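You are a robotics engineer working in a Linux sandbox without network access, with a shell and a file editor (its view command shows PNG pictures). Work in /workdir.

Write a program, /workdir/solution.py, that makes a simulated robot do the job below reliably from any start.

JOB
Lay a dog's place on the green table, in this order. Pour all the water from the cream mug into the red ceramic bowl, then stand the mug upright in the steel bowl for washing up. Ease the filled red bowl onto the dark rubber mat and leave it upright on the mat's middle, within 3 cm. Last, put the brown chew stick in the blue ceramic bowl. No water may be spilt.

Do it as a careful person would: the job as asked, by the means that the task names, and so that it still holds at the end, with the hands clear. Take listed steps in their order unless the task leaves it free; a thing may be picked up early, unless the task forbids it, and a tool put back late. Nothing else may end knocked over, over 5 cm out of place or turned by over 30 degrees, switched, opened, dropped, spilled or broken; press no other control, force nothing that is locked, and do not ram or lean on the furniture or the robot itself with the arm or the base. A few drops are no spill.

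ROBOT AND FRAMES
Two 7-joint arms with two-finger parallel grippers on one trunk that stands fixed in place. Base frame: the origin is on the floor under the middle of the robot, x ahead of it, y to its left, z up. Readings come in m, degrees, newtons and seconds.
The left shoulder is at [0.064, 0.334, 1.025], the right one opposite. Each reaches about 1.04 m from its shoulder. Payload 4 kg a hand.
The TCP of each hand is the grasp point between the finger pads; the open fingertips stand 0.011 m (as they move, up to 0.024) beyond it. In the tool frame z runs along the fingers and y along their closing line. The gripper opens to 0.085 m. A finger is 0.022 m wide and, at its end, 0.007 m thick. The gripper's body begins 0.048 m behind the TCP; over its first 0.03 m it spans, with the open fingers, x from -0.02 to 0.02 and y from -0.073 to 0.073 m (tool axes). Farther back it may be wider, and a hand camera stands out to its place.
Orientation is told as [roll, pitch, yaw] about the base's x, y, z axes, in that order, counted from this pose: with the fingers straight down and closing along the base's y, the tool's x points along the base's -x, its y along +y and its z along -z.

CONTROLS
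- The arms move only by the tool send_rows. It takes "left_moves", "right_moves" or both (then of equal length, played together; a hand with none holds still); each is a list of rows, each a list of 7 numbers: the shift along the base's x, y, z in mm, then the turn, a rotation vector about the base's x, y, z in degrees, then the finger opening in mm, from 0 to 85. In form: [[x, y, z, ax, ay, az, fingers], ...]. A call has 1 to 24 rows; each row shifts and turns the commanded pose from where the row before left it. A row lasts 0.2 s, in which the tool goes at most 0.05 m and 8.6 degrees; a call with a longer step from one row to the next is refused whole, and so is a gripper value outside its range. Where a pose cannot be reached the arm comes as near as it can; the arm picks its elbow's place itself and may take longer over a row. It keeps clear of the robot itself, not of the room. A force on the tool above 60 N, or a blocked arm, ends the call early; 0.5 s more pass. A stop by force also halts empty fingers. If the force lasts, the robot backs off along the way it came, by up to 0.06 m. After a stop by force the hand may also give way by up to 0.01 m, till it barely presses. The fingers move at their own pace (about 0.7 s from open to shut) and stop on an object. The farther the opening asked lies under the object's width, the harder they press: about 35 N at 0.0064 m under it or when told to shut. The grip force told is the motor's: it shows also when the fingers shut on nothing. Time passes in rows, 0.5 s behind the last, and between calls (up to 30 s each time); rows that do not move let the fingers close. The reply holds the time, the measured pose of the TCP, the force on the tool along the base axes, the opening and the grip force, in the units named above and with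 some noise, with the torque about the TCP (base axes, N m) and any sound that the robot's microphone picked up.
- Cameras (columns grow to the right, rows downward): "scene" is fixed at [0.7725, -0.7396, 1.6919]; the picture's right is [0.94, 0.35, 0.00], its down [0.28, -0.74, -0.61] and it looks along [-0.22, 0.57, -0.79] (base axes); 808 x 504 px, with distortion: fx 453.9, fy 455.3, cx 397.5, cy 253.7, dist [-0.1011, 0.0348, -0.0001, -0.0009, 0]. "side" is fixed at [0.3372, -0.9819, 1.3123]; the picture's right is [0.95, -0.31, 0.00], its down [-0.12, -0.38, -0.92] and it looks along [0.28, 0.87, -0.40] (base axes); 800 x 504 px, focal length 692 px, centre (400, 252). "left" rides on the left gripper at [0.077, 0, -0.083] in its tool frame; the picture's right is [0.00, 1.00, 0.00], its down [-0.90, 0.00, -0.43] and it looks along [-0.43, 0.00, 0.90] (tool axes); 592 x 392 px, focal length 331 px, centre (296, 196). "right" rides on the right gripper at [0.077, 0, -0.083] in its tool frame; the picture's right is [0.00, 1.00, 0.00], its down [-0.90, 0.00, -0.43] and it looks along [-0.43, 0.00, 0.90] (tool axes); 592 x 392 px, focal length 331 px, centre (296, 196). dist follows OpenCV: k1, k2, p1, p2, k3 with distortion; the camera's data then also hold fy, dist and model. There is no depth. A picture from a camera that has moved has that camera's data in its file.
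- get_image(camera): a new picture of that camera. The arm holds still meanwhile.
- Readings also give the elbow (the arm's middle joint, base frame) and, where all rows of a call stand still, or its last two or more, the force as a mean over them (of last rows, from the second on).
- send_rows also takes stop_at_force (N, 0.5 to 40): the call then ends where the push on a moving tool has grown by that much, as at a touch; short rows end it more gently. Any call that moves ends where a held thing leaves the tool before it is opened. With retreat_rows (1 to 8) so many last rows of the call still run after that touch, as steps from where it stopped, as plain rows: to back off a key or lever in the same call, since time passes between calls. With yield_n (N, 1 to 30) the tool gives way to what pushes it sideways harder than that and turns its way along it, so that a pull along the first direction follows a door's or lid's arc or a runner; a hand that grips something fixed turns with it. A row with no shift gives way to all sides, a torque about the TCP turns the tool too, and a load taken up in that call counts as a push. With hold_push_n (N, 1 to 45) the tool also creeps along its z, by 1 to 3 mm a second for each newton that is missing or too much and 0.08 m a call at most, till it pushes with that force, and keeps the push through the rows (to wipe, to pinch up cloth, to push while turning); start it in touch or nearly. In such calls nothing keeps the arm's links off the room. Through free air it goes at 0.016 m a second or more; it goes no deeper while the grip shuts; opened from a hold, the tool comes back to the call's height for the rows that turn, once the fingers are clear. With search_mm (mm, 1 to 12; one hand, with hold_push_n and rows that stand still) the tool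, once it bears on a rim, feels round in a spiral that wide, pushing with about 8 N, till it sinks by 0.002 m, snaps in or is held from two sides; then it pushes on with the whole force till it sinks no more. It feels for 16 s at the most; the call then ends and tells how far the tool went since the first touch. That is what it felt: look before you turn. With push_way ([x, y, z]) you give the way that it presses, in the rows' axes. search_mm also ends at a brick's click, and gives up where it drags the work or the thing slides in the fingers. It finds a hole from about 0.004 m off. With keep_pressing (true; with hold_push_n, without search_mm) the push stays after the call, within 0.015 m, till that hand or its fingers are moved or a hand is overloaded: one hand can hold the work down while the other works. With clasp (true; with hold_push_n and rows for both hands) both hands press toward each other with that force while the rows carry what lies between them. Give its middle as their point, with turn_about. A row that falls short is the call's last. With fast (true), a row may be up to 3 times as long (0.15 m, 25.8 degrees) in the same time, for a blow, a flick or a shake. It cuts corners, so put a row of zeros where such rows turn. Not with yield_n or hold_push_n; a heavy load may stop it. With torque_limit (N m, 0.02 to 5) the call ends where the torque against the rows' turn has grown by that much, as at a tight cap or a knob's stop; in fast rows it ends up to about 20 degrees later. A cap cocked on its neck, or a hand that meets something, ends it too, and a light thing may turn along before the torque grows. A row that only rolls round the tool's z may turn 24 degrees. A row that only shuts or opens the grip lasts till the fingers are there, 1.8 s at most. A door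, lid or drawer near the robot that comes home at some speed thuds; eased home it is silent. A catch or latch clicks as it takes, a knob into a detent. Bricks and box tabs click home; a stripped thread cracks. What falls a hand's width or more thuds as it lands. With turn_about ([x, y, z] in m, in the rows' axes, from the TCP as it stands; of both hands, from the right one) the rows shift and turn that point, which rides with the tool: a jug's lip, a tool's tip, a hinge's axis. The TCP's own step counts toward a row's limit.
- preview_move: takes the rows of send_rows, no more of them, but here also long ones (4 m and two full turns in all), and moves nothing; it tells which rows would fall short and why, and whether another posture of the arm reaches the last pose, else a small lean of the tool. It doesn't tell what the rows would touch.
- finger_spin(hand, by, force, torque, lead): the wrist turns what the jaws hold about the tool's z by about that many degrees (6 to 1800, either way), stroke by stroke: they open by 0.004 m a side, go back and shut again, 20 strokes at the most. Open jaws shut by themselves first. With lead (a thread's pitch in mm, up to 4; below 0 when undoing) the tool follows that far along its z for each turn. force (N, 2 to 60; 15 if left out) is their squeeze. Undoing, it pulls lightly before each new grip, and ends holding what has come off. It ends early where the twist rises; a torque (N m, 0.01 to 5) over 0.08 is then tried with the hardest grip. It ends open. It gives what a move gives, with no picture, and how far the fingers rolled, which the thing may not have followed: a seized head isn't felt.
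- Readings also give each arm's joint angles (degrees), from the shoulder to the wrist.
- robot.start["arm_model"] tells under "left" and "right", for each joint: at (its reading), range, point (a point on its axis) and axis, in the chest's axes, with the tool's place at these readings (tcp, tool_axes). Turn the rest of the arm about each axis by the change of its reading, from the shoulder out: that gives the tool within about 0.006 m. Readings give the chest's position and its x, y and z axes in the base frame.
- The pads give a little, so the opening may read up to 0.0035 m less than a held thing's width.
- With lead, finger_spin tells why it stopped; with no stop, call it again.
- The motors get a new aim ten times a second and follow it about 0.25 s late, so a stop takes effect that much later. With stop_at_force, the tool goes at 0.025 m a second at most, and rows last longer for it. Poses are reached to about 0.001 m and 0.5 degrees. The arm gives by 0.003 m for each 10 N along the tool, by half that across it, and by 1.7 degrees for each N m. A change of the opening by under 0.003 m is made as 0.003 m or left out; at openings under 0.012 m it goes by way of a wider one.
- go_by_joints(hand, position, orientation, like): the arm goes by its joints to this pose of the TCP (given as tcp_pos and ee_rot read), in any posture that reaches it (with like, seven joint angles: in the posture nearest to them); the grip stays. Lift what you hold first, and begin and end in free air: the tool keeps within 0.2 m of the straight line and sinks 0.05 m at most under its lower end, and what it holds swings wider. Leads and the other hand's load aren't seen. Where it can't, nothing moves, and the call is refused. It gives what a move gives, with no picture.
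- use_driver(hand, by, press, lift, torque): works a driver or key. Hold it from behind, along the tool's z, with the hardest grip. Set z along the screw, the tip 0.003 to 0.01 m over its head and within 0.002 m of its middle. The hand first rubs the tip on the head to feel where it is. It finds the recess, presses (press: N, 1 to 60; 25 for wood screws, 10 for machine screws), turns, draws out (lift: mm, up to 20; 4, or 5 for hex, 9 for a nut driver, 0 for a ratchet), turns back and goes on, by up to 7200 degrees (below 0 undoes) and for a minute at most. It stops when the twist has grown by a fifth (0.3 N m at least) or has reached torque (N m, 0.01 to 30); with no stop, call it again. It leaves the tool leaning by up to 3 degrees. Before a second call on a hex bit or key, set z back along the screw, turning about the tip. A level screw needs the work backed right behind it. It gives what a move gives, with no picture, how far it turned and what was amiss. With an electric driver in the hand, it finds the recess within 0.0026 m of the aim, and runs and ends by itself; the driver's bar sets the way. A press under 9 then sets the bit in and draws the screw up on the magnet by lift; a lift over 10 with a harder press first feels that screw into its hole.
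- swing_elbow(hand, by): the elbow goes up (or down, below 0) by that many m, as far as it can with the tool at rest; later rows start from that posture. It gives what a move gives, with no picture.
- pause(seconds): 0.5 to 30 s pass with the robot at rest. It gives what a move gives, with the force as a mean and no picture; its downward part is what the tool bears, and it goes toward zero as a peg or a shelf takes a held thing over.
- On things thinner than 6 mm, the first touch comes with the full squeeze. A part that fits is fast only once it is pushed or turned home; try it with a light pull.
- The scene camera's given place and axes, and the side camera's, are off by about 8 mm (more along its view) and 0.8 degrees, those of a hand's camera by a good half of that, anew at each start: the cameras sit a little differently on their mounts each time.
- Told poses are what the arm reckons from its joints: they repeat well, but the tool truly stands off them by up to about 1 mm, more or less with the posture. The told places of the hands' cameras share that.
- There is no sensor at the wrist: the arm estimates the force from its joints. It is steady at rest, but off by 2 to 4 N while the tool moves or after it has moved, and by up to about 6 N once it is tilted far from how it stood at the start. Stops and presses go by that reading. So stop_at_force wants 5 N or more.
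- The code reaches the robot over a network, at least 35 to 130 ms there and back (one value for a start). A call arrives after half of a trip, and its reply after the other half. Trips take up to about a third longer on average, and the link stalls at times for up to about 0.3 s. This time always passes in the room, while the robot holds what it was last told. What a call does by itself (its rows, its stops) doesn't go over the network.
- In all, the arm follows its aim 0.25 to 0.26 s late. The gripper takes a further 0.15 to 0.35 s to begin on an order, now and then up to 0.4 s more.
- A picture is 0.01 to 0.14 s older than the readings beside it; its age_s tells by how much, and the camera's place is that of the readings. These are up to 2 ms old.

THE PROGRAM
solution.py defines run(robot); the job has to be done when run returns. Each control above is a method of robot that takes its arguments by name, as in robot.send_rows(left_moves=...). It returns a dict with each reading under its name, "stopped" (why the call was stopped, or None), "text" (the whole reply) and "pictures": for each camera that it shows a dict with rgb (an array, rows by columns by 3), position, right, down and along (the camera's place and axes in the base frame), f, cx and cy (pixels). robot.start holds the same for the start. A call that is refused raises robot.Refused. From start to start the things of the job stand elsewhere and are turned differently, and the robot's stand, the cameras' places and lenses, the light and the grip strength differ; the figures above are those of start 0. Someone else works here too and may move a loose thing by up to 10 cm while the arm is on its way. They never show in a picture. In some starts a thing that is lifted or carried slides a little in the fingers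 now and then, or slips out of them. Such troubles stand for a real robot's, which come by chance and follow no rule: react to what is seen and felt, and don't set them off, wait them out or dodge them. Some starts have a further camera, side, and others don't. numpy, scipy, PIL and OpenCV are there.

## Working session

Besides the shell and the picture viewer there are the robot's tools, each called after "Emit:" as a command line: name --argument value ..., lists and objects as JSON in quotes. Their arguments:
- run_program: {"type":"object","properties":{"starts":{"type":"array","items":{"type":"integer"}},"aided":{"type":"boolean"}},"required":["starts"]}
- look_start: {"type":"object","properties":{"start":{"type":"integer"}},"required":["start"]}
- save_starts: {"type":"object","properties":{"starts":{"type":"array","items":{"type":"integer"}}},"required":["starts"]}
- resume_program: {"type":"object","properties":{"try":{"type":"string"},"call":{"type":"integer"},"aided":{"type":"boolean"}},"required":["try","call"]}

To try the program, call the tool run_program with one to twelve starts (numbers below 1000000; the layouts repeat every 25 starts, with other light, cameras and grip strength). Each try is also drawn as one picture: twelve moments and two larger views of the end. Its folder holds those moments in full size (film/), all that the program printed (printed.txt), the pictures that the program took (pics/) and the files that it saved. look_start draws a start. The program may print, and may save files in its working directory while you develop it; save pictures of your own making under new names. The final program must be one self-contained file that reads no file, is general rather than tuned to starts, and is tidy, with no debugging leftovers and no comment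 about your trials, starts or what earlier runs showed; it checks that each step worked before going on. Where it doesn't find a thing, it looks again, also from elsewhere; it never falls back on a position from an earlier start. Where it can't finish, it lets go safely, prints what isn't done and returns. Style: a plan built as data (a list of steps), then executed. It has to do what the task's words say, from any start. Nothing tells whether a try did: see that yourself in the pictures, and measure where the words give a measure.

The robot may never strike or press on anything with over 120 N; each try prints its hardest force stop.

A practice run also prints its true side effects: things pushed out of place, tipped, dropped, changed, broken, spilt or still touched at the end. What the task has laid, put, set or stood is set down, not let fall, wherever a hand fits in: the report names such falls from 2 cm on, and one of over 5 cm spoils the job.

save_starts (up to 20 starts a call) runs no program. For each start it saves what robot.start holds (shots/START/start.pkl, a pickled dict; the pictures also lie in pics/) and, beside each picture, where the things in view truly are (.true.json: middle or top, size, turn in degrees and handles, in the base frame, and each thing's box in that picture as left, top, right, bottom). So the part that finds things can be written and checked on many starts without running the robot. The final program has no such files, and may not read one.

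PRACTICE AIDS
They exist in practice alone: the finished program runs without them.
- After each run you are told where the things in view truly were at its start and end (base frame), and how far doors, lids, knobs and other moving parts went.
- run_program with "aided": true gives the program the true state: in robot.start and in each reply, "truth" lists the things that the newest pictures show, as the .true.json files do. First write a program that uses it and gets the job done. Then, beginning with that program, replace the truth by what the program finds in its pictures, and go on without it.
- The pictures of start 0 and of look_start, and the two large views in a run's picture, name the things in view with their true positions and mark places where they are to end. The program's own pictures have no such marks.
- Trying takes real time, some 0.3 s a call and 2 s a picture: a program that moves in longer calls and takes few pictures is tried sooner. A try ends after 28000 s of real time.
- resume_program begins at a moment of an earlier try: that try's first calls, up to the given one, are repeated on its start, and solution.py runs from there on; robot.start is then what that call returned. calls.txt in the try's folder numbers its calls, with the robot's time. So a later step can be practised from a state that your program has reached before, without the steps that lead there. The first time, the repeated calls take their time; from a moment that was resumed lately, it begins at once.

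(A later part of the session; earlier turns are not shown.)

```bash
cd /workdir && cat dev/p1_see.py
```

```text
# ---------------------------------------------------------------- seeing

def ramp(values, low, high):
    return np.clip((values - low) / (high - low), 0, 1)


def chroma(rgb):
    """The logarithms of red over green and of blue over green."""
    logs = np.log(rgb + 4)
    return logs[..., [0, 2]] - logs[..., [1]]


def white_point(rgb):
    """The chroma that grey things have in a camera."""
    values = chroma(cv2.blur(rgb.astype(np.float32), (5, 5)))[rgb.mean(axis=2) > 25]
    white = np.zeros(2, np.float32)
    for _ in range(4):
        near = values[np.linalg.norm(values - white, axis=1) < 0.08]
        white = np.median(near, axis=0) if len(near) else white
    return white


def colour_maps(rgb, white):
    """For each colour, how surely (0 to 1) each pixel has it."""
    red, blue = np.moveaxis(chroma(rgb) - white, -1, 0)
    hue = np.degrees(np.arctan2(-blue, red))
    strength = np.hypot(red, blue)
    glare = ramp(rgb[..., 1] / max(np.percentile(rgb[..., 1], 99.97), 190), 0.80, 0.89)
    grey = 1 - ramp(strength, 0.07, 0.13)
    cream = np.maximum(ramp(strength, 0.05, 0.09) * ramp(hue, 42, 54) * ramp(hue, 110, 95), glare)
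    return {
        "green": ramp(-red, 0.04, 0.10) * ramp(-blue, -0.04, 0.02),
        "grey": grey,
        "cream": cream,
        "steel": np.maximum(grey, cream),
        "brown": ramp(strength, 0.15, 0.27) * ramp(hue, 18, 26) * ramp(hue, 66, 56),
        "red": ramp(red, 0.25, 0.50) * ramp(hue, 24, 16),
        "blue": ramp(blue, 0.08, 0.20),
    }


class Camera:
    """A camera as it stood for one picture. mount is how it sits off its told place, and is learnt as we go."""

    def __init__(self, name, picture, mount):
        self.name, self.mount = name, mount
        self.told = np.eye(4)
        self.told[:3] = np.column_stack([picture[key] for key in ("right", "down", "along", "position")])
        self.focal = np.array([picture["f"], picture.get("fy", picture["f"])])
        self.centre = np.array([picture["cx"], picture["cy"]]) - 0.5
        self.distortion = np.asarray(picture.get("dist", np.zeros(5)), float)

    def pose(self, mount=None):
        return self.told @ nudge(self.mount if mount is None else mount)

    @property
    def eye(self):
        return self.pose()[:3, 3]

    def project(self, points, mount=None):
        pose = self.pose(mount)
        local = (points - pose[:3, 3]) @ pose[:3, :3]
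        flat = np.clip(local[..., :2] / np.maximum(local[..., 2:], 1e-3), -2, 2)
        if self.distortion.any():
            k1, k2, p1, p2, k3 = self.distortion
            x, y = flat[..., 0], flat[..., 1]
            r2 = x * x + y * y
            scale = np.maximum(1 + r2 * (k1 + r2 * (k2 + r2 * k3)), 0.7)
            flat = np.stack([x * scale + 2 * p1 * x * y + p2 * (r2 + 2 * x * x),
                             y * scale + p1 * (r2 + 2 * y * y) + 2 * p2 * x * y], axis=-1)
        return self.centre + self.focal * flat

    def pixel_size(self, point):
        return distance(point, self.eye) / self.focal[0]


class View:
    """One picture, its colours, and the pixels that are clear of the robot and its load."""

    def __init__(self, camera, rgb, white):
        self.camera, self.white = camera, white
        self.rgb = cv2.GaussianBlur(rgb.astype(np.float32), (0, 0), 0.8)
        self.colours = colour_maps(self.rgb, white)
        self.clear = np.ones(self.rgb.shape[:2], np.float32)

    def without(self, points):
        """The clear pixels, less what the hull of the points covers."""
        hull = cv2.convexHull(np.round(self.camera.project(points)).astype(np.int32))
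        return cv2.fillConvexPoly(self.clear.copy(), hull, 0)

    def hide(self, balls):
        """Mark what balls (x, y, z, radius) cover as not seen."""
        eye, along = self.camera.eye, self.camera.pose()[:3, 2]
        for *centre, radius in balls:
            if (centre - eye) @ along > radius:
                across = np.linalg.svd((centre - eye)[None])[2][1:]
                self.clear = self.without(centre + ring(radius, count=16)[:, :2] @ across)

    def sample(self, image, points):
        """The image's values at a two-dimensional array of points in the room."""
        pixels = self.camera.project(points).astype(np.float32)
        return cv2.remap(image, pixels[..., 0], pixels[..., 1], cv2.INTER_LINEAR)


@dataclass(frozen=True)
class Shape:
    """A thing's outline: points of its top and foot with their outward normals, and how it is searched."""
    colour: str
    height: float
    top: np.ndarray
    foot: np.ndarray
    normals: np.ndarray
    inset: float
    step: float
    yaws: tuple = (0.0,)

    def hull(self, margin):
        """Points around the thing, in its own frame."""
        return np.r_[at_height(self.top + margin * self.normals, self.height),
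                     at_height(self.foot + margin * self.normals, 0.0)]

    def outline(self, places, eye, lift=0.0):
        """The silhouette from the eye at places (x, y, yaw), laid into the plane of the thing's top."""
        cos, sin = heading(places[:, 2]).T
        turned = np.array([[cos, sin], [-sin, cos]]).transpose(2, 0, 1)
        top, foot = (points @ turned + places[:, None, :2] for points in (self.top, self.foot))
        normals = self.normals @ turned
        above = eye[2] - TABLE_Z - lift
        foot = eye[:2] + (foot - eye[:2]) * (above - self.height) / above
        on_top = ((top - foot) * normals).sum(axis=-1) >= 0
        return np.where(on_top[..., None], top, foot), normals, on_top


def round_shape(colour, vessel, mirror=False):
    """A mirroring vessel's outside shows the table, so that only its rim counts."""
    normals = ring(1.0, count=48)[:, :2]
    foot = 0.0 if mirror else vessel.foot_radius
    return Shape(colour, vessel.height, vessel.radius * normals, foot * normals, normals, 0.005, 0.005)


def box_shape(colour, size, counts, inset, step):
    points, normals = [], []
    for axis, sign in product((0, 1), (-1, 1)):
        for part in np.linspace(-0.45, 0.45, counts[axis]) * (0.5 if counts[axis] < 5 else 1):
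            normal = sign * np.eye(2)[axis]
            points.append(normal * size[axis] / 2 + np.eye(2)[1 - axis] * part * size[1 - axis])
            normals.append(normal)
    points = np.array(points)
    return Shape(colour, size[2], points, points, np.array(normals), inset, step, tuple(np.arange(0.0, 180, 5)))


SHAPES = {
    "steel bowl": round_shape("steel", VESSELS["steel bowl"], mirror=True),
    "blue bowl": round_shape("blue", VESSELS["blue bowl"]),
    "mat": box_shape("grey", MAT_SIZE, (10, 12), 0.010, 0.010),
    "red bowl": round_shape("red", BOWL),
    "mug": round_shape("cream", MUG),
    "stick": box_shape("brown", STICK_SIZE, (4, 12), 0.005, 0.004),
}


def outline_scores(view, shape, centres, lift=0.0):
    """For each yaw and centre: how well the outline has the thing's colour inside and another outside."""
    z, cell = TABLE_Z + lift + shape.height, 0.002
    low, high = centres.min(axis=(0, 1)) - 0.19, centres.max(axis=(0, 1)) + 0.19
    plane = at_height(grid(low, high, cell), z)
    colour, clear = view.sample(view.colours[shape.colour], plane), view.sample(view.clear, plane)

    def cells(points):
        index = np.clip(np.round((points - low) / cell).astype(int), 0, np.array(colour.shape) - 1)
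        return index[..., 0], index[..., 1]

    span = 2 * int(np.abs(shape.top).max(axis=0).min() / cell) + 1
    likely = cv2.blur(colour, (span, span))[cells(centres)] > 0.08
    scores = np.zeros((len(shape.yaws), *likely.shape))
    for index, yaw in enumerate(shape.yaws):
        points, normals, _ = shape.outline(at_height(centres[likely], yaw), view.camera.eye, lift)
        inner, outer = cells(points - normals * shape.inset), cells(points + normals * (shape.inset + 0.001))
        match = colour[inner] * (1 - colour[outer])
        scores[index][likely] = (clear[inner] * clear[outer] * (match - 0.25)).mean(axis=1) / 0.75
    return scores


def edge_offsets(view, colour, points, normals, reach):
    """How far along their normals the picture's edges lie from the points, and how plain each edge is."""
    unit = view.camera.pixel_size(points.mean(axis=0)) / 3
    count, band = int(reach / unit) + 1, 7
    along = np.arange(-count - band - 4, count + band + 5) * unit
    line = points[:, None] + along[:, None] * normals[:, None]
    sums = np.cumsum(view.sample(view.colours[colour], line), axis=1)
    inner = (sums[:, band:-band] - sums[:, :-2 * band]) / band
    outer = (sums[:, 2 * band:] - sums[:, band:-band]) / band
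    contrast = (inner - outer)[:, 4:-4]
    change = np.linalg.norm(np.gradient(np.sqrt(view.sample(view.rgb, line)), axis=1), axis=2)
    rows = np.arange(len(points))[:, None]
    window = contrast.argmax(axis=1)[:, None] + band + 4 + np.arange(-4, 5)
    peak = np.take_along_axis(window, change[rows, window].argmax(axis=1)[:, None], axis=1) + np.arange(-2, 3)
    weights = change[rows, peak] - change[rows, peak].min(axis=1, keepdims=True) + 1e-6
    clear = view.sample(view.clear, line)[rows, window].min(axis=1) > 0.99
    return (along[peak] * weights).sum(axis=1) / weights.sum(axis=1), ramp(contrast.max(axis=1), 0.25, 0.6) * clear


@dataclass
class Sighting:
    """A thing's outline fitted to one picture."""
    camera: Camera
    place: np.ndarray
    z: float
    spread: float
    share: float

    def __post_init__(self):
        middle = np.r_[self.place[:2], self.z]
        self.pixel = self.camera.project(middle)
        self.weight = self.camera.pixel_size(middle) / np.hypot(self.spread, 0.0004)


def fit_outline(view, shape, place, lift=0.0):
    """Fit the outline to the edges near a place; None if too little of it is there."""
    place, z, swell = np.array(place, float), TABLE_Z + lift + shape.height, 0.0
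    pixel = view.camera.pixel_size(np.r_[place[:2], z])
    turns = len(shape.yaws) > 1
    for reach in (1.5 * shape.step, 0.003, 0.0015):
        points, normals, on_top = (part[0] for part in shape.outline(place[None], view.camera.eye, lift))
        offsets, plain = edge_offsets(view, shape.colour, at_height(points + swell * normals, z),
                                      at_height(normals, 0.0), reach + pixel)
        arms = points - place[:2]
        swing = np.radians(arms[:, 0] * normals[:, 1] - arms[:, 1] * normals[:, 0]) * turns
        design = np.column_stack([normals, swing, np.ones(len(points))])
        restraint = np.diag([0.01, 0.01, 1e-8, 1.0])
        misses = offsets - np.median(offsets)
        for tolerance in np.geomspace(reach, 0.0004, 6) + 0.6 * pixel:
            weights = plain * np.where(on_top, 1.0, 0.3) / (1 + (misses / tolerance) ** 2) ** 2
            square = design.T @ (design * weights[:, None]) + restraint
            change = np.linalg.solve(square, design.T @ (weights * offsets) - [0, 0, 0, swell])
            misses = offsets - design @ change
        place, swell = place + change[:3], swell + change[3]
    fitting = (plain > 0.5) & (np.abs(misses) < 0.001 + pixel)
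    visible = view.sample(view.clear, at_height(points, z)[None])[0] > 0.99
    if fitting.mean() < 0.25 or fitting.sum() < 0.45 * visible.sum() or abs(swell) > 0.003 + pixel:
        return None
    looseness = np.sqrt(np.linalg.eigvalsh(np.linalg.inv(square)[:2, :2])[-1])
    return Sighting(view.camera, place, z, looseness * (pixel + 0.0004), fitting.mean())


def sight_near(view, shape, xy, radius, lift=0.0):
    """The best fit of a shape within a radius of a spot, or None."""
    centres = grid(np.asarray(xy) - radius, np.asarray(xy) + radius + 1e-6, shape.step)
    scores = outline_scores(view, shape, centres, lift)
    yaw, i, j = np.unravel_index(scores.argmax(), scores.shape)
    return fit_outline(view, shape, (*centres[i, j], shape.yaws[yaw]), lift) if scores.max() > 0.12 else None


def sight_rim(view, place, radius, lift):
    """The mug's rim within a radius of a place, or None. It is told from its mirror image by being lighter."""
    z = TABLE_Z + lift + MUG.height
    centres = at_height(grid(place[:2] - radius, place[:2] + radius, 0.001), z).reshape(-1, 1, 3)
    inner, outer = (centres + ring(MUG.radius + offset) for offset in (-0.0022, 0.0018))
    light = np.log(view.rgb[..., 1] + 4)
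    lighter = ramp(view.sample(light, inner) - view.sample(light, outer), 0.0, 0.3)
    creamy = view.sample(view.colours["cream"], inner).mean(axis=1) > 0.5
    shares = (lighter * view.sample(view.clear, outer)).mean(axis=1) * creamy
    if shares.max() < 0.55:
        return None
    middle = centres[shares > 0.95 * shares.max(), 0].mean(axis=0)
    return Sighting(view.camera, np.r_[middle[:2], place[2]], z, 0.001 + view.camera.pixel_size(middle), shares.max())


def search(views, shape, table):
    """Where on the table the views together see a shape best, or None."""
    centres = grid(table[0] - 0.01, table[1] + 0.01, shape.step)
    slack = np.ones((2 * int(0.012 / shape.step) + 1,) * 2, np.uint8)
    total = sum(cv2.blur(cv2.dilate(outline_scores(view, shape, centres).max(axis=0), slack), (3, 3)) for view in views)
    return centres[np.unravel_index(total.argmax(), total.shape)] if total.max() > 0.7 else None


def handle_direction(views, xy):
    """The way the mug's handle points, from where cream stands out beside the mug's body."""
    arc = np.radians(np.linspace(-50, 50, 9))
    profile = np.c_[MUG.radius + 0.033 * np.cos(arc), 0.052 + 0.033 * np.sin(arc)]
    yaws = np.arange(0.0, 360, 3)
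    points = np.concatenate([xy + profile[:, :1] * heading(yaws)[:, None],
                             np.tile(TABLE_Z + profile[:, 1:], (len(yaws), 1, 1))], axis=2)
    aside = at_height(0.015 * heading(yaws + 90), 0.0)[:, None]
    total = np.zeros(len(yaws))
    for view in views:
        clear, cream = view.without(carry_points(standing(xy), SHAPES["mug"].hull(0.002))), view.colours["cream"]
        flanks = (view.sample(cream * clear, points + aside) + view.sample(cream * clear, points - aside)) / 2
        total += (view.sample(clear, points) * (view.sample(cream, points) - 0.3 - 0.5 * flanks)).mean(axis=1)
    return yaws[sum(np.roll(total, step) for step in range(-2, 3)).argmax()]


def fit_grasp(view, shape, tool, grasp, first_reach):
    """The tool's pose in the frame of the thing that it holds, as its own camera shows it; None if that is not plain.

    The thing slides and pivots mainly in the plane of the finger pads.
    """
    top, normals, eye = at_height(shape.top, shape.height), at_height(shape.normals, 0.0), view.camera.eye
    doubt = np.array([0.006, 0.0015, 0.006, 0.03, 0.10, 0.03, 0.0007])
    to_thing, slide = np.linalg.inv(grasp), np.zeros(7)

    def outline(values):
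        return carry_points(tool @ nudge(values) @ to_thing, top + values[6] * normals)

    for reach in np.geomspace(first_reach, 0.002, 3):
        axes = (tool @ nudge(slide) @ to_thing)[:3, :3]
        points, outward = outline(slide), normals @ axes.T
        offsets, plain = edge_offsets(view, shape.colour, points, outward, reach)
        planes = np.cross(points + offsets[:, None] * outward - eye, np.cross(axes[:, 2], outward))
        planes /= np.linalg.norm(planes, axis=1, keepdims=True)

        def gaps(values):
            return ((outline(values) - eye) * planes).sum(axis=1)

        def misses(values):
            scaled = gaps(values) / (reach / 4)
            return np.r_[plain * scaled / np.sqrt(1 + scaled ** 2) * reach / 0.002, values / doubt]

        slide = least_squares(misses, slide, x_scale=doubt, max_nfev=30).x
    fitting = (plain > 0.5) & (np.abs(gaps(slide)) < 0.001)
    visible = view.sample(view.clear, points[None])[0] > 0.99
    return grasp @ np.linalg.inv(nudge(slide)) if fitting.sum() > max(9, 0.55 * visible.sum()) else None


def mug_shows_water(view, mug):
    """Whether the bottom of the mug at this pose looks grey, as under water, rather than brownish."""
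    bottom = carry_points(mug, np.array([ring(radius, MUG.floor, 24) for radius in (0.006, 0.012, 0.018)]))
    red, blue = chroma(np.median(view.sample(view.rgb, bottom), axis=(0, 1))) - view.white
    return red - blue < 0.17


def table_outline(views):
    """The green top's near right and far left corners, or None."""
    cell = 0.005
    centres = grid((0.1, -0.9), (1.4, 1.0), cell)
    plane = at_height(centres, TABLE_Z)
    green = np.max([view.sample(view.colours["green"] * view.clear, plane) for view in views], axis=0)
    mask = cv2.morphologyEx((cv2.blur(green, (3, 3)) > 0.6).astype(np.uint8), cv2.MORPH_OPEN, np.ones((7, 7), np.uint8))
    count, labels, stats, _ = cv2.connectedComponentsWithStats(mask)
    if count < 2 or stats[1:, cv2.CC_STAT_AREA].max() * cell ** 2 < 0.05:
        return None
    top = labels == 1 + stats[1:, cv2.CC_STAT_AREA].argmax()
    rows, columns = (np.flatnonzero(top.sum(axis=axis) * cell > 0.12) for axis in (1, 0))
    if not len(rows) or not len(columns):
        return None
    return np.array([centres[rows[0], columns[0]] - 0.008, centres[rows[-1], columns[-1]] + 0.008])


class Clutter:
    """Whatever else stands on the table: the part of it that no view shows bare and no known thing explains."""
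    CELL, OVERHANG, TOP = 0.005, 0.022, TABLE_Z + 0.18

    def __init__(self, table, views=(), hulls=()):
        self.corner = table[0] + 0.02
        plane = at_height(grid(self.corner, table[1] - 0.02, self.CELL), TABLE_Z)
        covered, bare = np.zeros((2, *plane.shape[:2]), np.uint8)
        for view in views:
            seen = view.sample(np.min([view.clear, *map(view.without, hulls)], axis=0), plane) > 0.9
            green = cv2.blur(view.sample(view.colours["green"], plane), (3, 3)) > 0.5
            covered, bare = covered | (seen & ~green), bare | (seen & green)
        for hull in hulls:
            cv2.fillConvexPoly(bare, cv2.convexHull(((hull[:, :2] - self.corner) / self.CELL)[:, ::-1].astype(np.int32)), 1)
        mask = cv2.morphologyEx(covered & (1 - bare), cv2.MORPH_OPEN, cv2.getStructuringElement(cv2.MORPH_ELLIPSE, (11, 11)),
                                borderValue=0)
        self.gaps = np.minimum(cv2.distanceTransform(1 - mask, cv2.DIST_L2, 5) * self.CELL, 1.0)

    def beside(self, xy):
        """How far spots lie from it."""
        cells = (xy - self.corner) / self.CELL
        index = np.clip(np.round(cells), 0, np.array(self.gaps.shape) - 1).astype(int)
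        outside = np.linalg.norm(cells - index, axis=-1) * self.CELL
        return np.hypot(self.gaps[index[..., 0], index[..., 1]], outside) - self.OVERHANG


class Eyes:
    """Keeps track of where the things are, and learns from them how each camera sits on its mount.

    A place is (x, y, yaw). A stay is the list of sightings of a thing while it has not moved.
    Until the table is seen, the space in front of the robot stands in for it.
    """

    def __init__(self, start):
        self.whites = {camera: white_point(picture["rgb"]) for camera, picture in start["pictures"].items()}
        self.mounts = {camera: np.zeros(6) for camera in self.whites}
        self.fixed_cameras = [camera for camera in self.whites if camera not in HANDS]
        self.places, self.stays, self.past_stays = {}, {}, []
        self.table = np.array([(0.25, -0.6), (0.9, 0.6)])
        self.clutter = Clutter(self.table)

    def view(self, camera, picture):
        return View(Camera(camera, picture, self.mounts[camera]), picture["rgb"], self.whites[camera])

    def lift(self, name, xy):
        """How high above the table a thing rests at a spot."""
        home = HOMES.get(name)
        at_home = home and home.support in self.places and distance(xy[:2], self.places[home.support][:2]) < home.reach
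        return home.lift if at_home else 0.0

    def pose(self, name):
        place = self.places[name]
        return standing(place, self.lift(name, place), place[2])

    def sight(self, name, views, place, radius):
        """The sightings of a thing within a radius of a place."""
        lift = self.lift(name, place)
        sightings = [sight_rim(view, place, min(radius, 0.03), lift) if name == "mug" and lift
                     else sight_near(view, SHAPES[name], place[:2], radius, lift) for view in views]
        return [seen for seen in sightings if seen]

    def forget(self, name):
        """End the stay of a thing that has left its place."""
        if len(self.stays.get(name, ())) > 1:
            self.past_stays.append(self.stays[name])
        self.stays[name] = []

    def note(self, name, sightings):
        """Take in new sightings of a thing; they replace older ones from the same viewpoints."""
        surest = min(sightings, key=lambda seen: seen.spread)
        if name not in self.places or distance(surest.place[:2], self.places[name][:2]) > 0.003 + 3 * surest.spread:
            self.forget(name)
            self.places[name] = np.r_[surest.place[:2], self.places.get(name, surest.place)[2]]
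        if name not in VESSELS and (surest.share > 0.6 or not self.stays[name]):
            self.places[name][2] += wrap(surest.place[2] - self.places[name][2], 180)
        for seen in sightings:
            self.stays[name] = [old for old in self.stays[name] if distance(old.camera.eye, seen.camera.eye) > 0.005] + [seen]

    def calibrate(self):
        """Fit the cameras' mounts and the things' places to all sightings together."""
        names = [name for name, stay in self.stays.items() if stay]
        stays = [self.stays[name] for name in names] + self.past_stays[:8]
        if not stays:
            return
        doubt = np.array([[0.004] * 3 + [0.008] * 3 if camera in HANDS else [0.010] * 3 + [0.014] * 3
                          for camera in self.mounts])
        by_camera = {}
        for index, stay in enumerate(stays):
            for seen in stay:
                by_camera.setdefault(seen.camera, []).append((index, seen.z, *seen.pixel, seen.weight))
        by_camera = {camera: np.array(rows) for camera, rows in by_camera.items()}

        def split(values):
            return dict(zip(self.mounts, values[:doubt.size].reshape(-1, 6))), values[doubt.size:].reshape(-1, 2)

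        def misses(values):
            mounts, spots = split(values)
            parts = [values[:doubt.size] / doubt.ravel()]
            for camera, rows in by_camera.items():
                pixels = camera.project(np.c_[spots[rows[:, 0].astype(int)], rows[:, 1]], mounts[camera.name])
                parts.append(np.arcsinh((pixels - rows[:, 2:4]) * rows[:, 4:]).ravel())
            return np.concatenate(parts)

        guess = np.r_[np.ravel(list(self.mounts.values())),
                      np.ravel([np.median([seen.place[:2] for seen in stay], axis=0) for stay in stays])]
        mounts, spots = split(least_squares(misses, guess, x_scale=0.005, ftol=1e-4, max_nfev=40).x)
        for camera, mount in mounts.items():
            self.mounts[camera][:] = mount
        for name, spot in zip(names, spots):
            self.places[name][:2] = spot

    def locate(self, name, views):
        """Sightings of a thing: where it last was, else anywhere on the table, else where it belongs."""
        if name in self.places:
            sightings = self.sight(name, views, self.places[name], 0.012)
            if sum(seen.share for seen in sightings) > 0.7:
                return sightings
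        support = self.places.get(HOMES[name].support) if name in HOMES else None
        for spot in (search(views, SHAPES[name], self.table), support):
            if spot is not None and (sightings := self.sight(name, views, np.r_[spot[:2], 0.0], 0.03)):
                return sightings
        return []

    def see_table(self, views):
        outline = table_outline(views)
        self.table = self.table if outline is None else outline

    def survey(self, views):
        """Find the table and everything on it; return the names of the things that were not found."""
        self.see_table(views)
        missing = []
        for name in SHAPES:
            if sightings := self.locate(name, views):
                self.note(name, sightings)
            else:
                missing.append(name)
                self.forget(name)
                self.places.pop(name, None)
        self.calibrate()
        if "mug" in self.places and not self.lift("mug", self.places["mug"]):
            self.places["mug"][2] = handle_direction(views, self.places["mug"][:2])
        hulls = [carry_points(self.pose(name), SHAPES[name].hull(0.008)) for name in self.places]
        self.clutter = Clutter(self.table, views, hulls)
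        return missing

    def follow(self, name, view):
        """Find a thing again near its place; tell whether the view shows it."""
        for radius, share in ((0.012, 0.25), (0.13, 0.45)):
            sightings = self.sight(name, [view], self.places[name], radius)
            if sightings and sightings[0].share >= share:
                self.note(name, sightings)
                self.calibrate()
                return True
        return False
```

```bash
cd /workdir && cat dev/p2_plan.py
```

```text
# ---------------------------------------------------------------- rehearsing motions

class Arm:
    """Kinematics of one arm, for many postures at once."""

    def __init__(self, start, hand):
        model = start["arm_model"][hand]
        chest, origin = np.array(start["chest axes"]).T, np.array(start["chest position"])
        self.hand = hand
        self.zero = np.radians(model["at"])
        self.low, self.high = np.radians(model["range"]).T
        self.points = np.array(model["point"]) @ chest.T + origin
        self.axes = np.array(model["axis"]) @ chest.T
        self.axes /= np.linalg.norm(self.axes, axis=1, keepdims=True)
        self.cross = np.array([np.cross(np.eye(3), axis) for axis in self.axes])
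        self.tcp = chest @ model["tcp"] + origin
        self.tool_axes = chest @ np.array(model["tool_axes"]).T
        self.shoulder = self.points[1]

    def frames(self, joints):
        """The tool's poses, and a point and the direction of each joint's axis."""
        count = len(joints)
        rotation, offset = np.tile(np.eye(3), (count, 1, 1)), np.zeros((count, 3))
        points, axes = np.empty((count, 7, 3)), np.empty((count, 7, 3))
        for j, cross in enumerate(self.cross):
            points[:, j] = rotation @ self.points[j] + offset
            axes[:, j] = rotation @ self.axes[j]
            angle = (joints[:, j] - self.zero[j])[:, None, None]
            rotation = rotation @ (np.eye(3) + np.sin(angle) * cross + (1 - np.cos(angle)) * (cross @ cross))
            offset = points[:, j] - rotation @ self.points[j]
        tools = np.tile(np.eye(4), (count, 1, 1))
        tools[:, :3, :3], tools[:, :3, 3] = rotation @ self.tool_axes, rotation @ self.tcp + offset
        return tools, points, axes

    def step(self, joints, goals):
        """The least joint motion toward the goals, as the controller makes it, and the miss before it."""
        tools, points, axes = self.frames(joints)
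        jacobian = np.concatenate([np.cross(axes, tools[:, None, :3, 3] - points), 0.3 * axes], axis=2)
        twist = np.cross(tools[:, :3, :3], goals[:, :3, :3], axis=1).sum(axis=2) / 2
        error = np.concatenate([goals[:, :3, 3] - tools[:, :3, 3], 0.3 * twist], axis=1)
        square = jacobian.transpose(0, 2, 1) @ jacobian + 2e-4 * np.eye(6)
        change = (jacobian @ np.linalg.solve(square, error[..., None]))[..., 0]
        change *= np.minimum(1, 0.4 / (np.abs(change).max(axis=1, keepdims=True) + 1e-9))
        return joints + change, np.linalg.norm(error, axis=1) + (np.einsum(
            "nij,nij->n", tools[:, :3, :3], goals[:, :3, :3]) < 1)

    def postures(self, goals, seeds=24):
        """For each goal, the distinct elbow-up postures that reach it."""
        goals = np.repeat(goals, seeds, axis=0)
        spread = np.random.default_rng(0).uniform(-1, 1, (len(goals), 7))
        joints = np.radians([0, 40, 0, 90, 0, 0, 0] + spread * [70, 30, 90, 30, 130, 100, 130])
        for _ in range(30):
            joints, miss = self.step(joints, goals)
            joints = np.clip(wrap(joints, 2 * np.pi), self.low, self.high)
        found = []
        for group, misses in zip(joints.reshape(-1, seeds, 7), miss.reshape(-1, seeds)):
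            distinct = []
            for posture in group[(misses < 1e-3) & (group[:, 1] > -0.2) & (np.abs(group[:, 2]) < 2.0)]:
                if all(np.abs(posture - other).max() > 0.35 for other in distinct):
                    distinct.append(posture)
            found.append(distinct)
        return found


WRIST = np.array([0.0, 0.0, -0.31, 1.0])


def hand_balls(opening):
    """Balls (x, y, z, radius) in the tool frame that cover the hand; the first two are the finger tips."""
    half, advance = opening / 2, 0.013 * (1 - (opening / OPEN) ** 2)
    finger = [(half + 0.003, advance + 0.002, 0.009), (half + 0.008, advance - 0.020, 0.012),
              (half + 0.018, advance - 0.040, 0.015), (half / 2 + 0.036, advance / 2 - 0.058, 0.015),
              (0.058, -0.078, 0.016)]
    body = [(0, 0, -0.078, 0.03), (0, 0, -0.115, 0.045), (0.085, 0, -0.098, 0.021),
            (0.05, 0, -0.145, 0.04), (-0.045, 0, -0.098, 0.025)]
    wrist = [(0, 0, z, 0.048) for z in (-0.16, -0.21, -0.26, -0.31)]
    return np.array([(0, side * y, z, r) for y, z, r in finger for side in (-1, 1)] + body + wrist)


def link_points(points):
    """Points along the upper arm and the forearm."""
    part = np.linspace(0, 1, 5)[None, :, None]
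    return np.concatenate([points[:, [a]] * (1 - part) + points[:, [b]] * part for a, b in ((1, 3), (3, 5))], axis=1)


@dataclass
class Room:
    """What an arm has to keep clear of. Tubes stand upright: (x, y, inner radius, outer radius, top)."""
    table: np.ndarray
    clutter: Clutter
    tubes: list
    robot_balls: np.ndarray

    def clearance(self, centres, radii):
        """The gaps of balls to the things on the table, and to what may stand or hang beyond its far and side edges."""
        (_, right), (far, left) = self.table
        x, y, z = np.moveaxis(centres, -1, 0)
        sides = [(far + 0.015 - x, 0.0), (far - 0.11 - x, 1.18 - z), (np.minimum(y - right, left - y) + 0.07, z - 0.94),
                 (self.clutter.beside(centres[..., :2]), z - Clutter.TOP)]
        for tube_x, tube_y, inner, outer, top in self.tubes:
            away = np.hypot(x - tube_x, y - tube_y)
            sides.append((np.maximum(away - outer, inner - away), z - top))
        return np.min([np.hypot(np.maximum(beside, 0), np.maximum(above, 0)) for beside, above in sides], axis=0) - radii

    def free_floor(self, xy):
        """How much bare table there is round spots."""
        gaps = [(xy - self.table[0]).min(axis=-1), (self.table[1] - xy).min(axis=-1), self.clutter.beside(xy)]
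        return np.min(gaps + [np.linalg.norm(xy - tube[:2], axis=-1) - tube[3] for tube in self.tubes], axis=0)


def ease(arm, room, joints, balls, load=None):
    """How comfortable postures are: 1 is roomy, 0 is at a joint's end or touching something.

    load holds, for each posture, balls round the held thing in the tool frame.
    """
    tools, points, _ = arm.frames(joints)
    travel = np.degrees(np.minimum(joints - arm.low, arm.high - joints))
    travel[:, 3] = np.minimum(travel[:, 3], np.degrees(joints[:, 3]) - 8)
    hand, links = carry_points(tools, balls[:, :3]), link_points(points)
    bulky = balls[:, 3] > 0.02
    column = np.array([[*arm.shoulder[:2], z, 0.07] for z in (0.78, 0.86, 0.94, 1.02)])

    def gap(centres, radii, obstacles):
        spans = np.linalg.norm(centres[:, :, None] - obstacles[:, :3], axis=-1)
        return (spans - obstacles[:, 3] - np.reshape(radii, (-1, 1))).min(axis=(1, 2))

    measures = [
        np.ones(len(joints)),
        (travel.min(axis=1) - 2) / 15,
        (room.clearance(hand, balls[:, 3]) / np.where(bulky, 0.025, 0.010)).min(axis=1),
        (hand[:, bulky, 2] - balls[bulky, 3] - TABLE_Z).min(axis=1) / 0.02,
        room.clearance(links, 0.055).min(axis=1) / 0.04,
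        (links[:, :, 2].min(axis=1) - TABLE_Z - 0.12) / 0.05,
        (gap(hand[:, bulky], balls[bulky, 3], np.r_[room.robot_balls, column]) - 0.02) / 0.04,
        (gap(links[:, 2:], 0.055, room.robot_balls) - 0.02) / 0.04]
    if load is not None:
        measures.append(room.clearance(carry_points(tools, load[..., :3]), load[..., 3]).min(axis=1) / 0.012)
    return np.min(measures, axis=0)


@dataclass
class Course:
    """A rehearsed motion so far: where it ends, its tightest spot, its cost and the choices made.

    grasp is the tool's pose in the frame of the thing that is taken.
    """
    arm: Arm
    joints: np.ndarray
    pose: np.ndarray
    grasp: np.ndarray
    ease: float = 1.0
    cost: float = 0.0
    choices: dict = field(default_factory=dict)

    @property
    def thing(self):
        return self.pose @ np.linalg.inv(self.grasp)

    def __getitem__(self, name):
        return self.choices[name]


def best(courses, keep):
    """The best few courses, with two postures at most for the same motion."""
    kept, seen = [], {}
    for course in sorted(courses, key=lambda c: c.cost - c.ease):
        key = (course.arm.hand, course.pose.round(3).tobytes(), course.grasp.round(3).tobytes())
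        seen[key] = seen.get(key, 0) + 1
        if seen[key] <= 2:
            kept.append(course)
    return kept[:keep]


def extend(courses, room, balls, options, load=None):
    """Rehearse each (tool poses, cost, choices) of options(course) after each course; keep the feasible ones."""
    trials = [(course, Path([course.pose, *poses]).steps(), cost, choices)
              for course in courses for poses, cost, choices in options(course)]
    if not trials:
        return []
    arm = courses[0].arm
    joints = np.array([trial[0].joints for trial in trials])
    comfort = np.array([trial[0].ease for trial in trials])
    lengths = np.array([len(trial[1]) for trial in trials])
    if load is not None:
        centres = carry_points(np.linalg.inv([trial[0].grasp for trial in trials]), load[:, :3])
        load = np.concatenate([centres, np.broadcast_to(load[:, 3:], (len(trials), len(load), 1))], axis=2)
    for index in range(lengths.max()):
        live = np.flatnonzero((comfort > 0) & (lengths > index))
        if not len(live):
            break
        goals = np.array([trials[i][1][index] for i in live])
        moved = joints[live]
        for _ in range(3):
            moved, miss = arm.step(moved, goals)
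        smooth = (32 - np.degrees(np.abs(moved - joints[live]).max(axis=1))) / 14
        roomy = ease(arm, room, moved, balls, None if load is None else load[live])
        comfort[live] = np.min([comfort[live], smooth, roomy, np.where(miss < 0.003, 1, -1)], axis=0)
        joints[live] = moved
    return [replace(course, joints=q, pose=steps[-1], ease=c, cost=course.cost + cost, choices={**course.choices, **choices})
            for (course, steps, cost, choices), q, c in zip(trials, joints, comfort) if c > 0]
```

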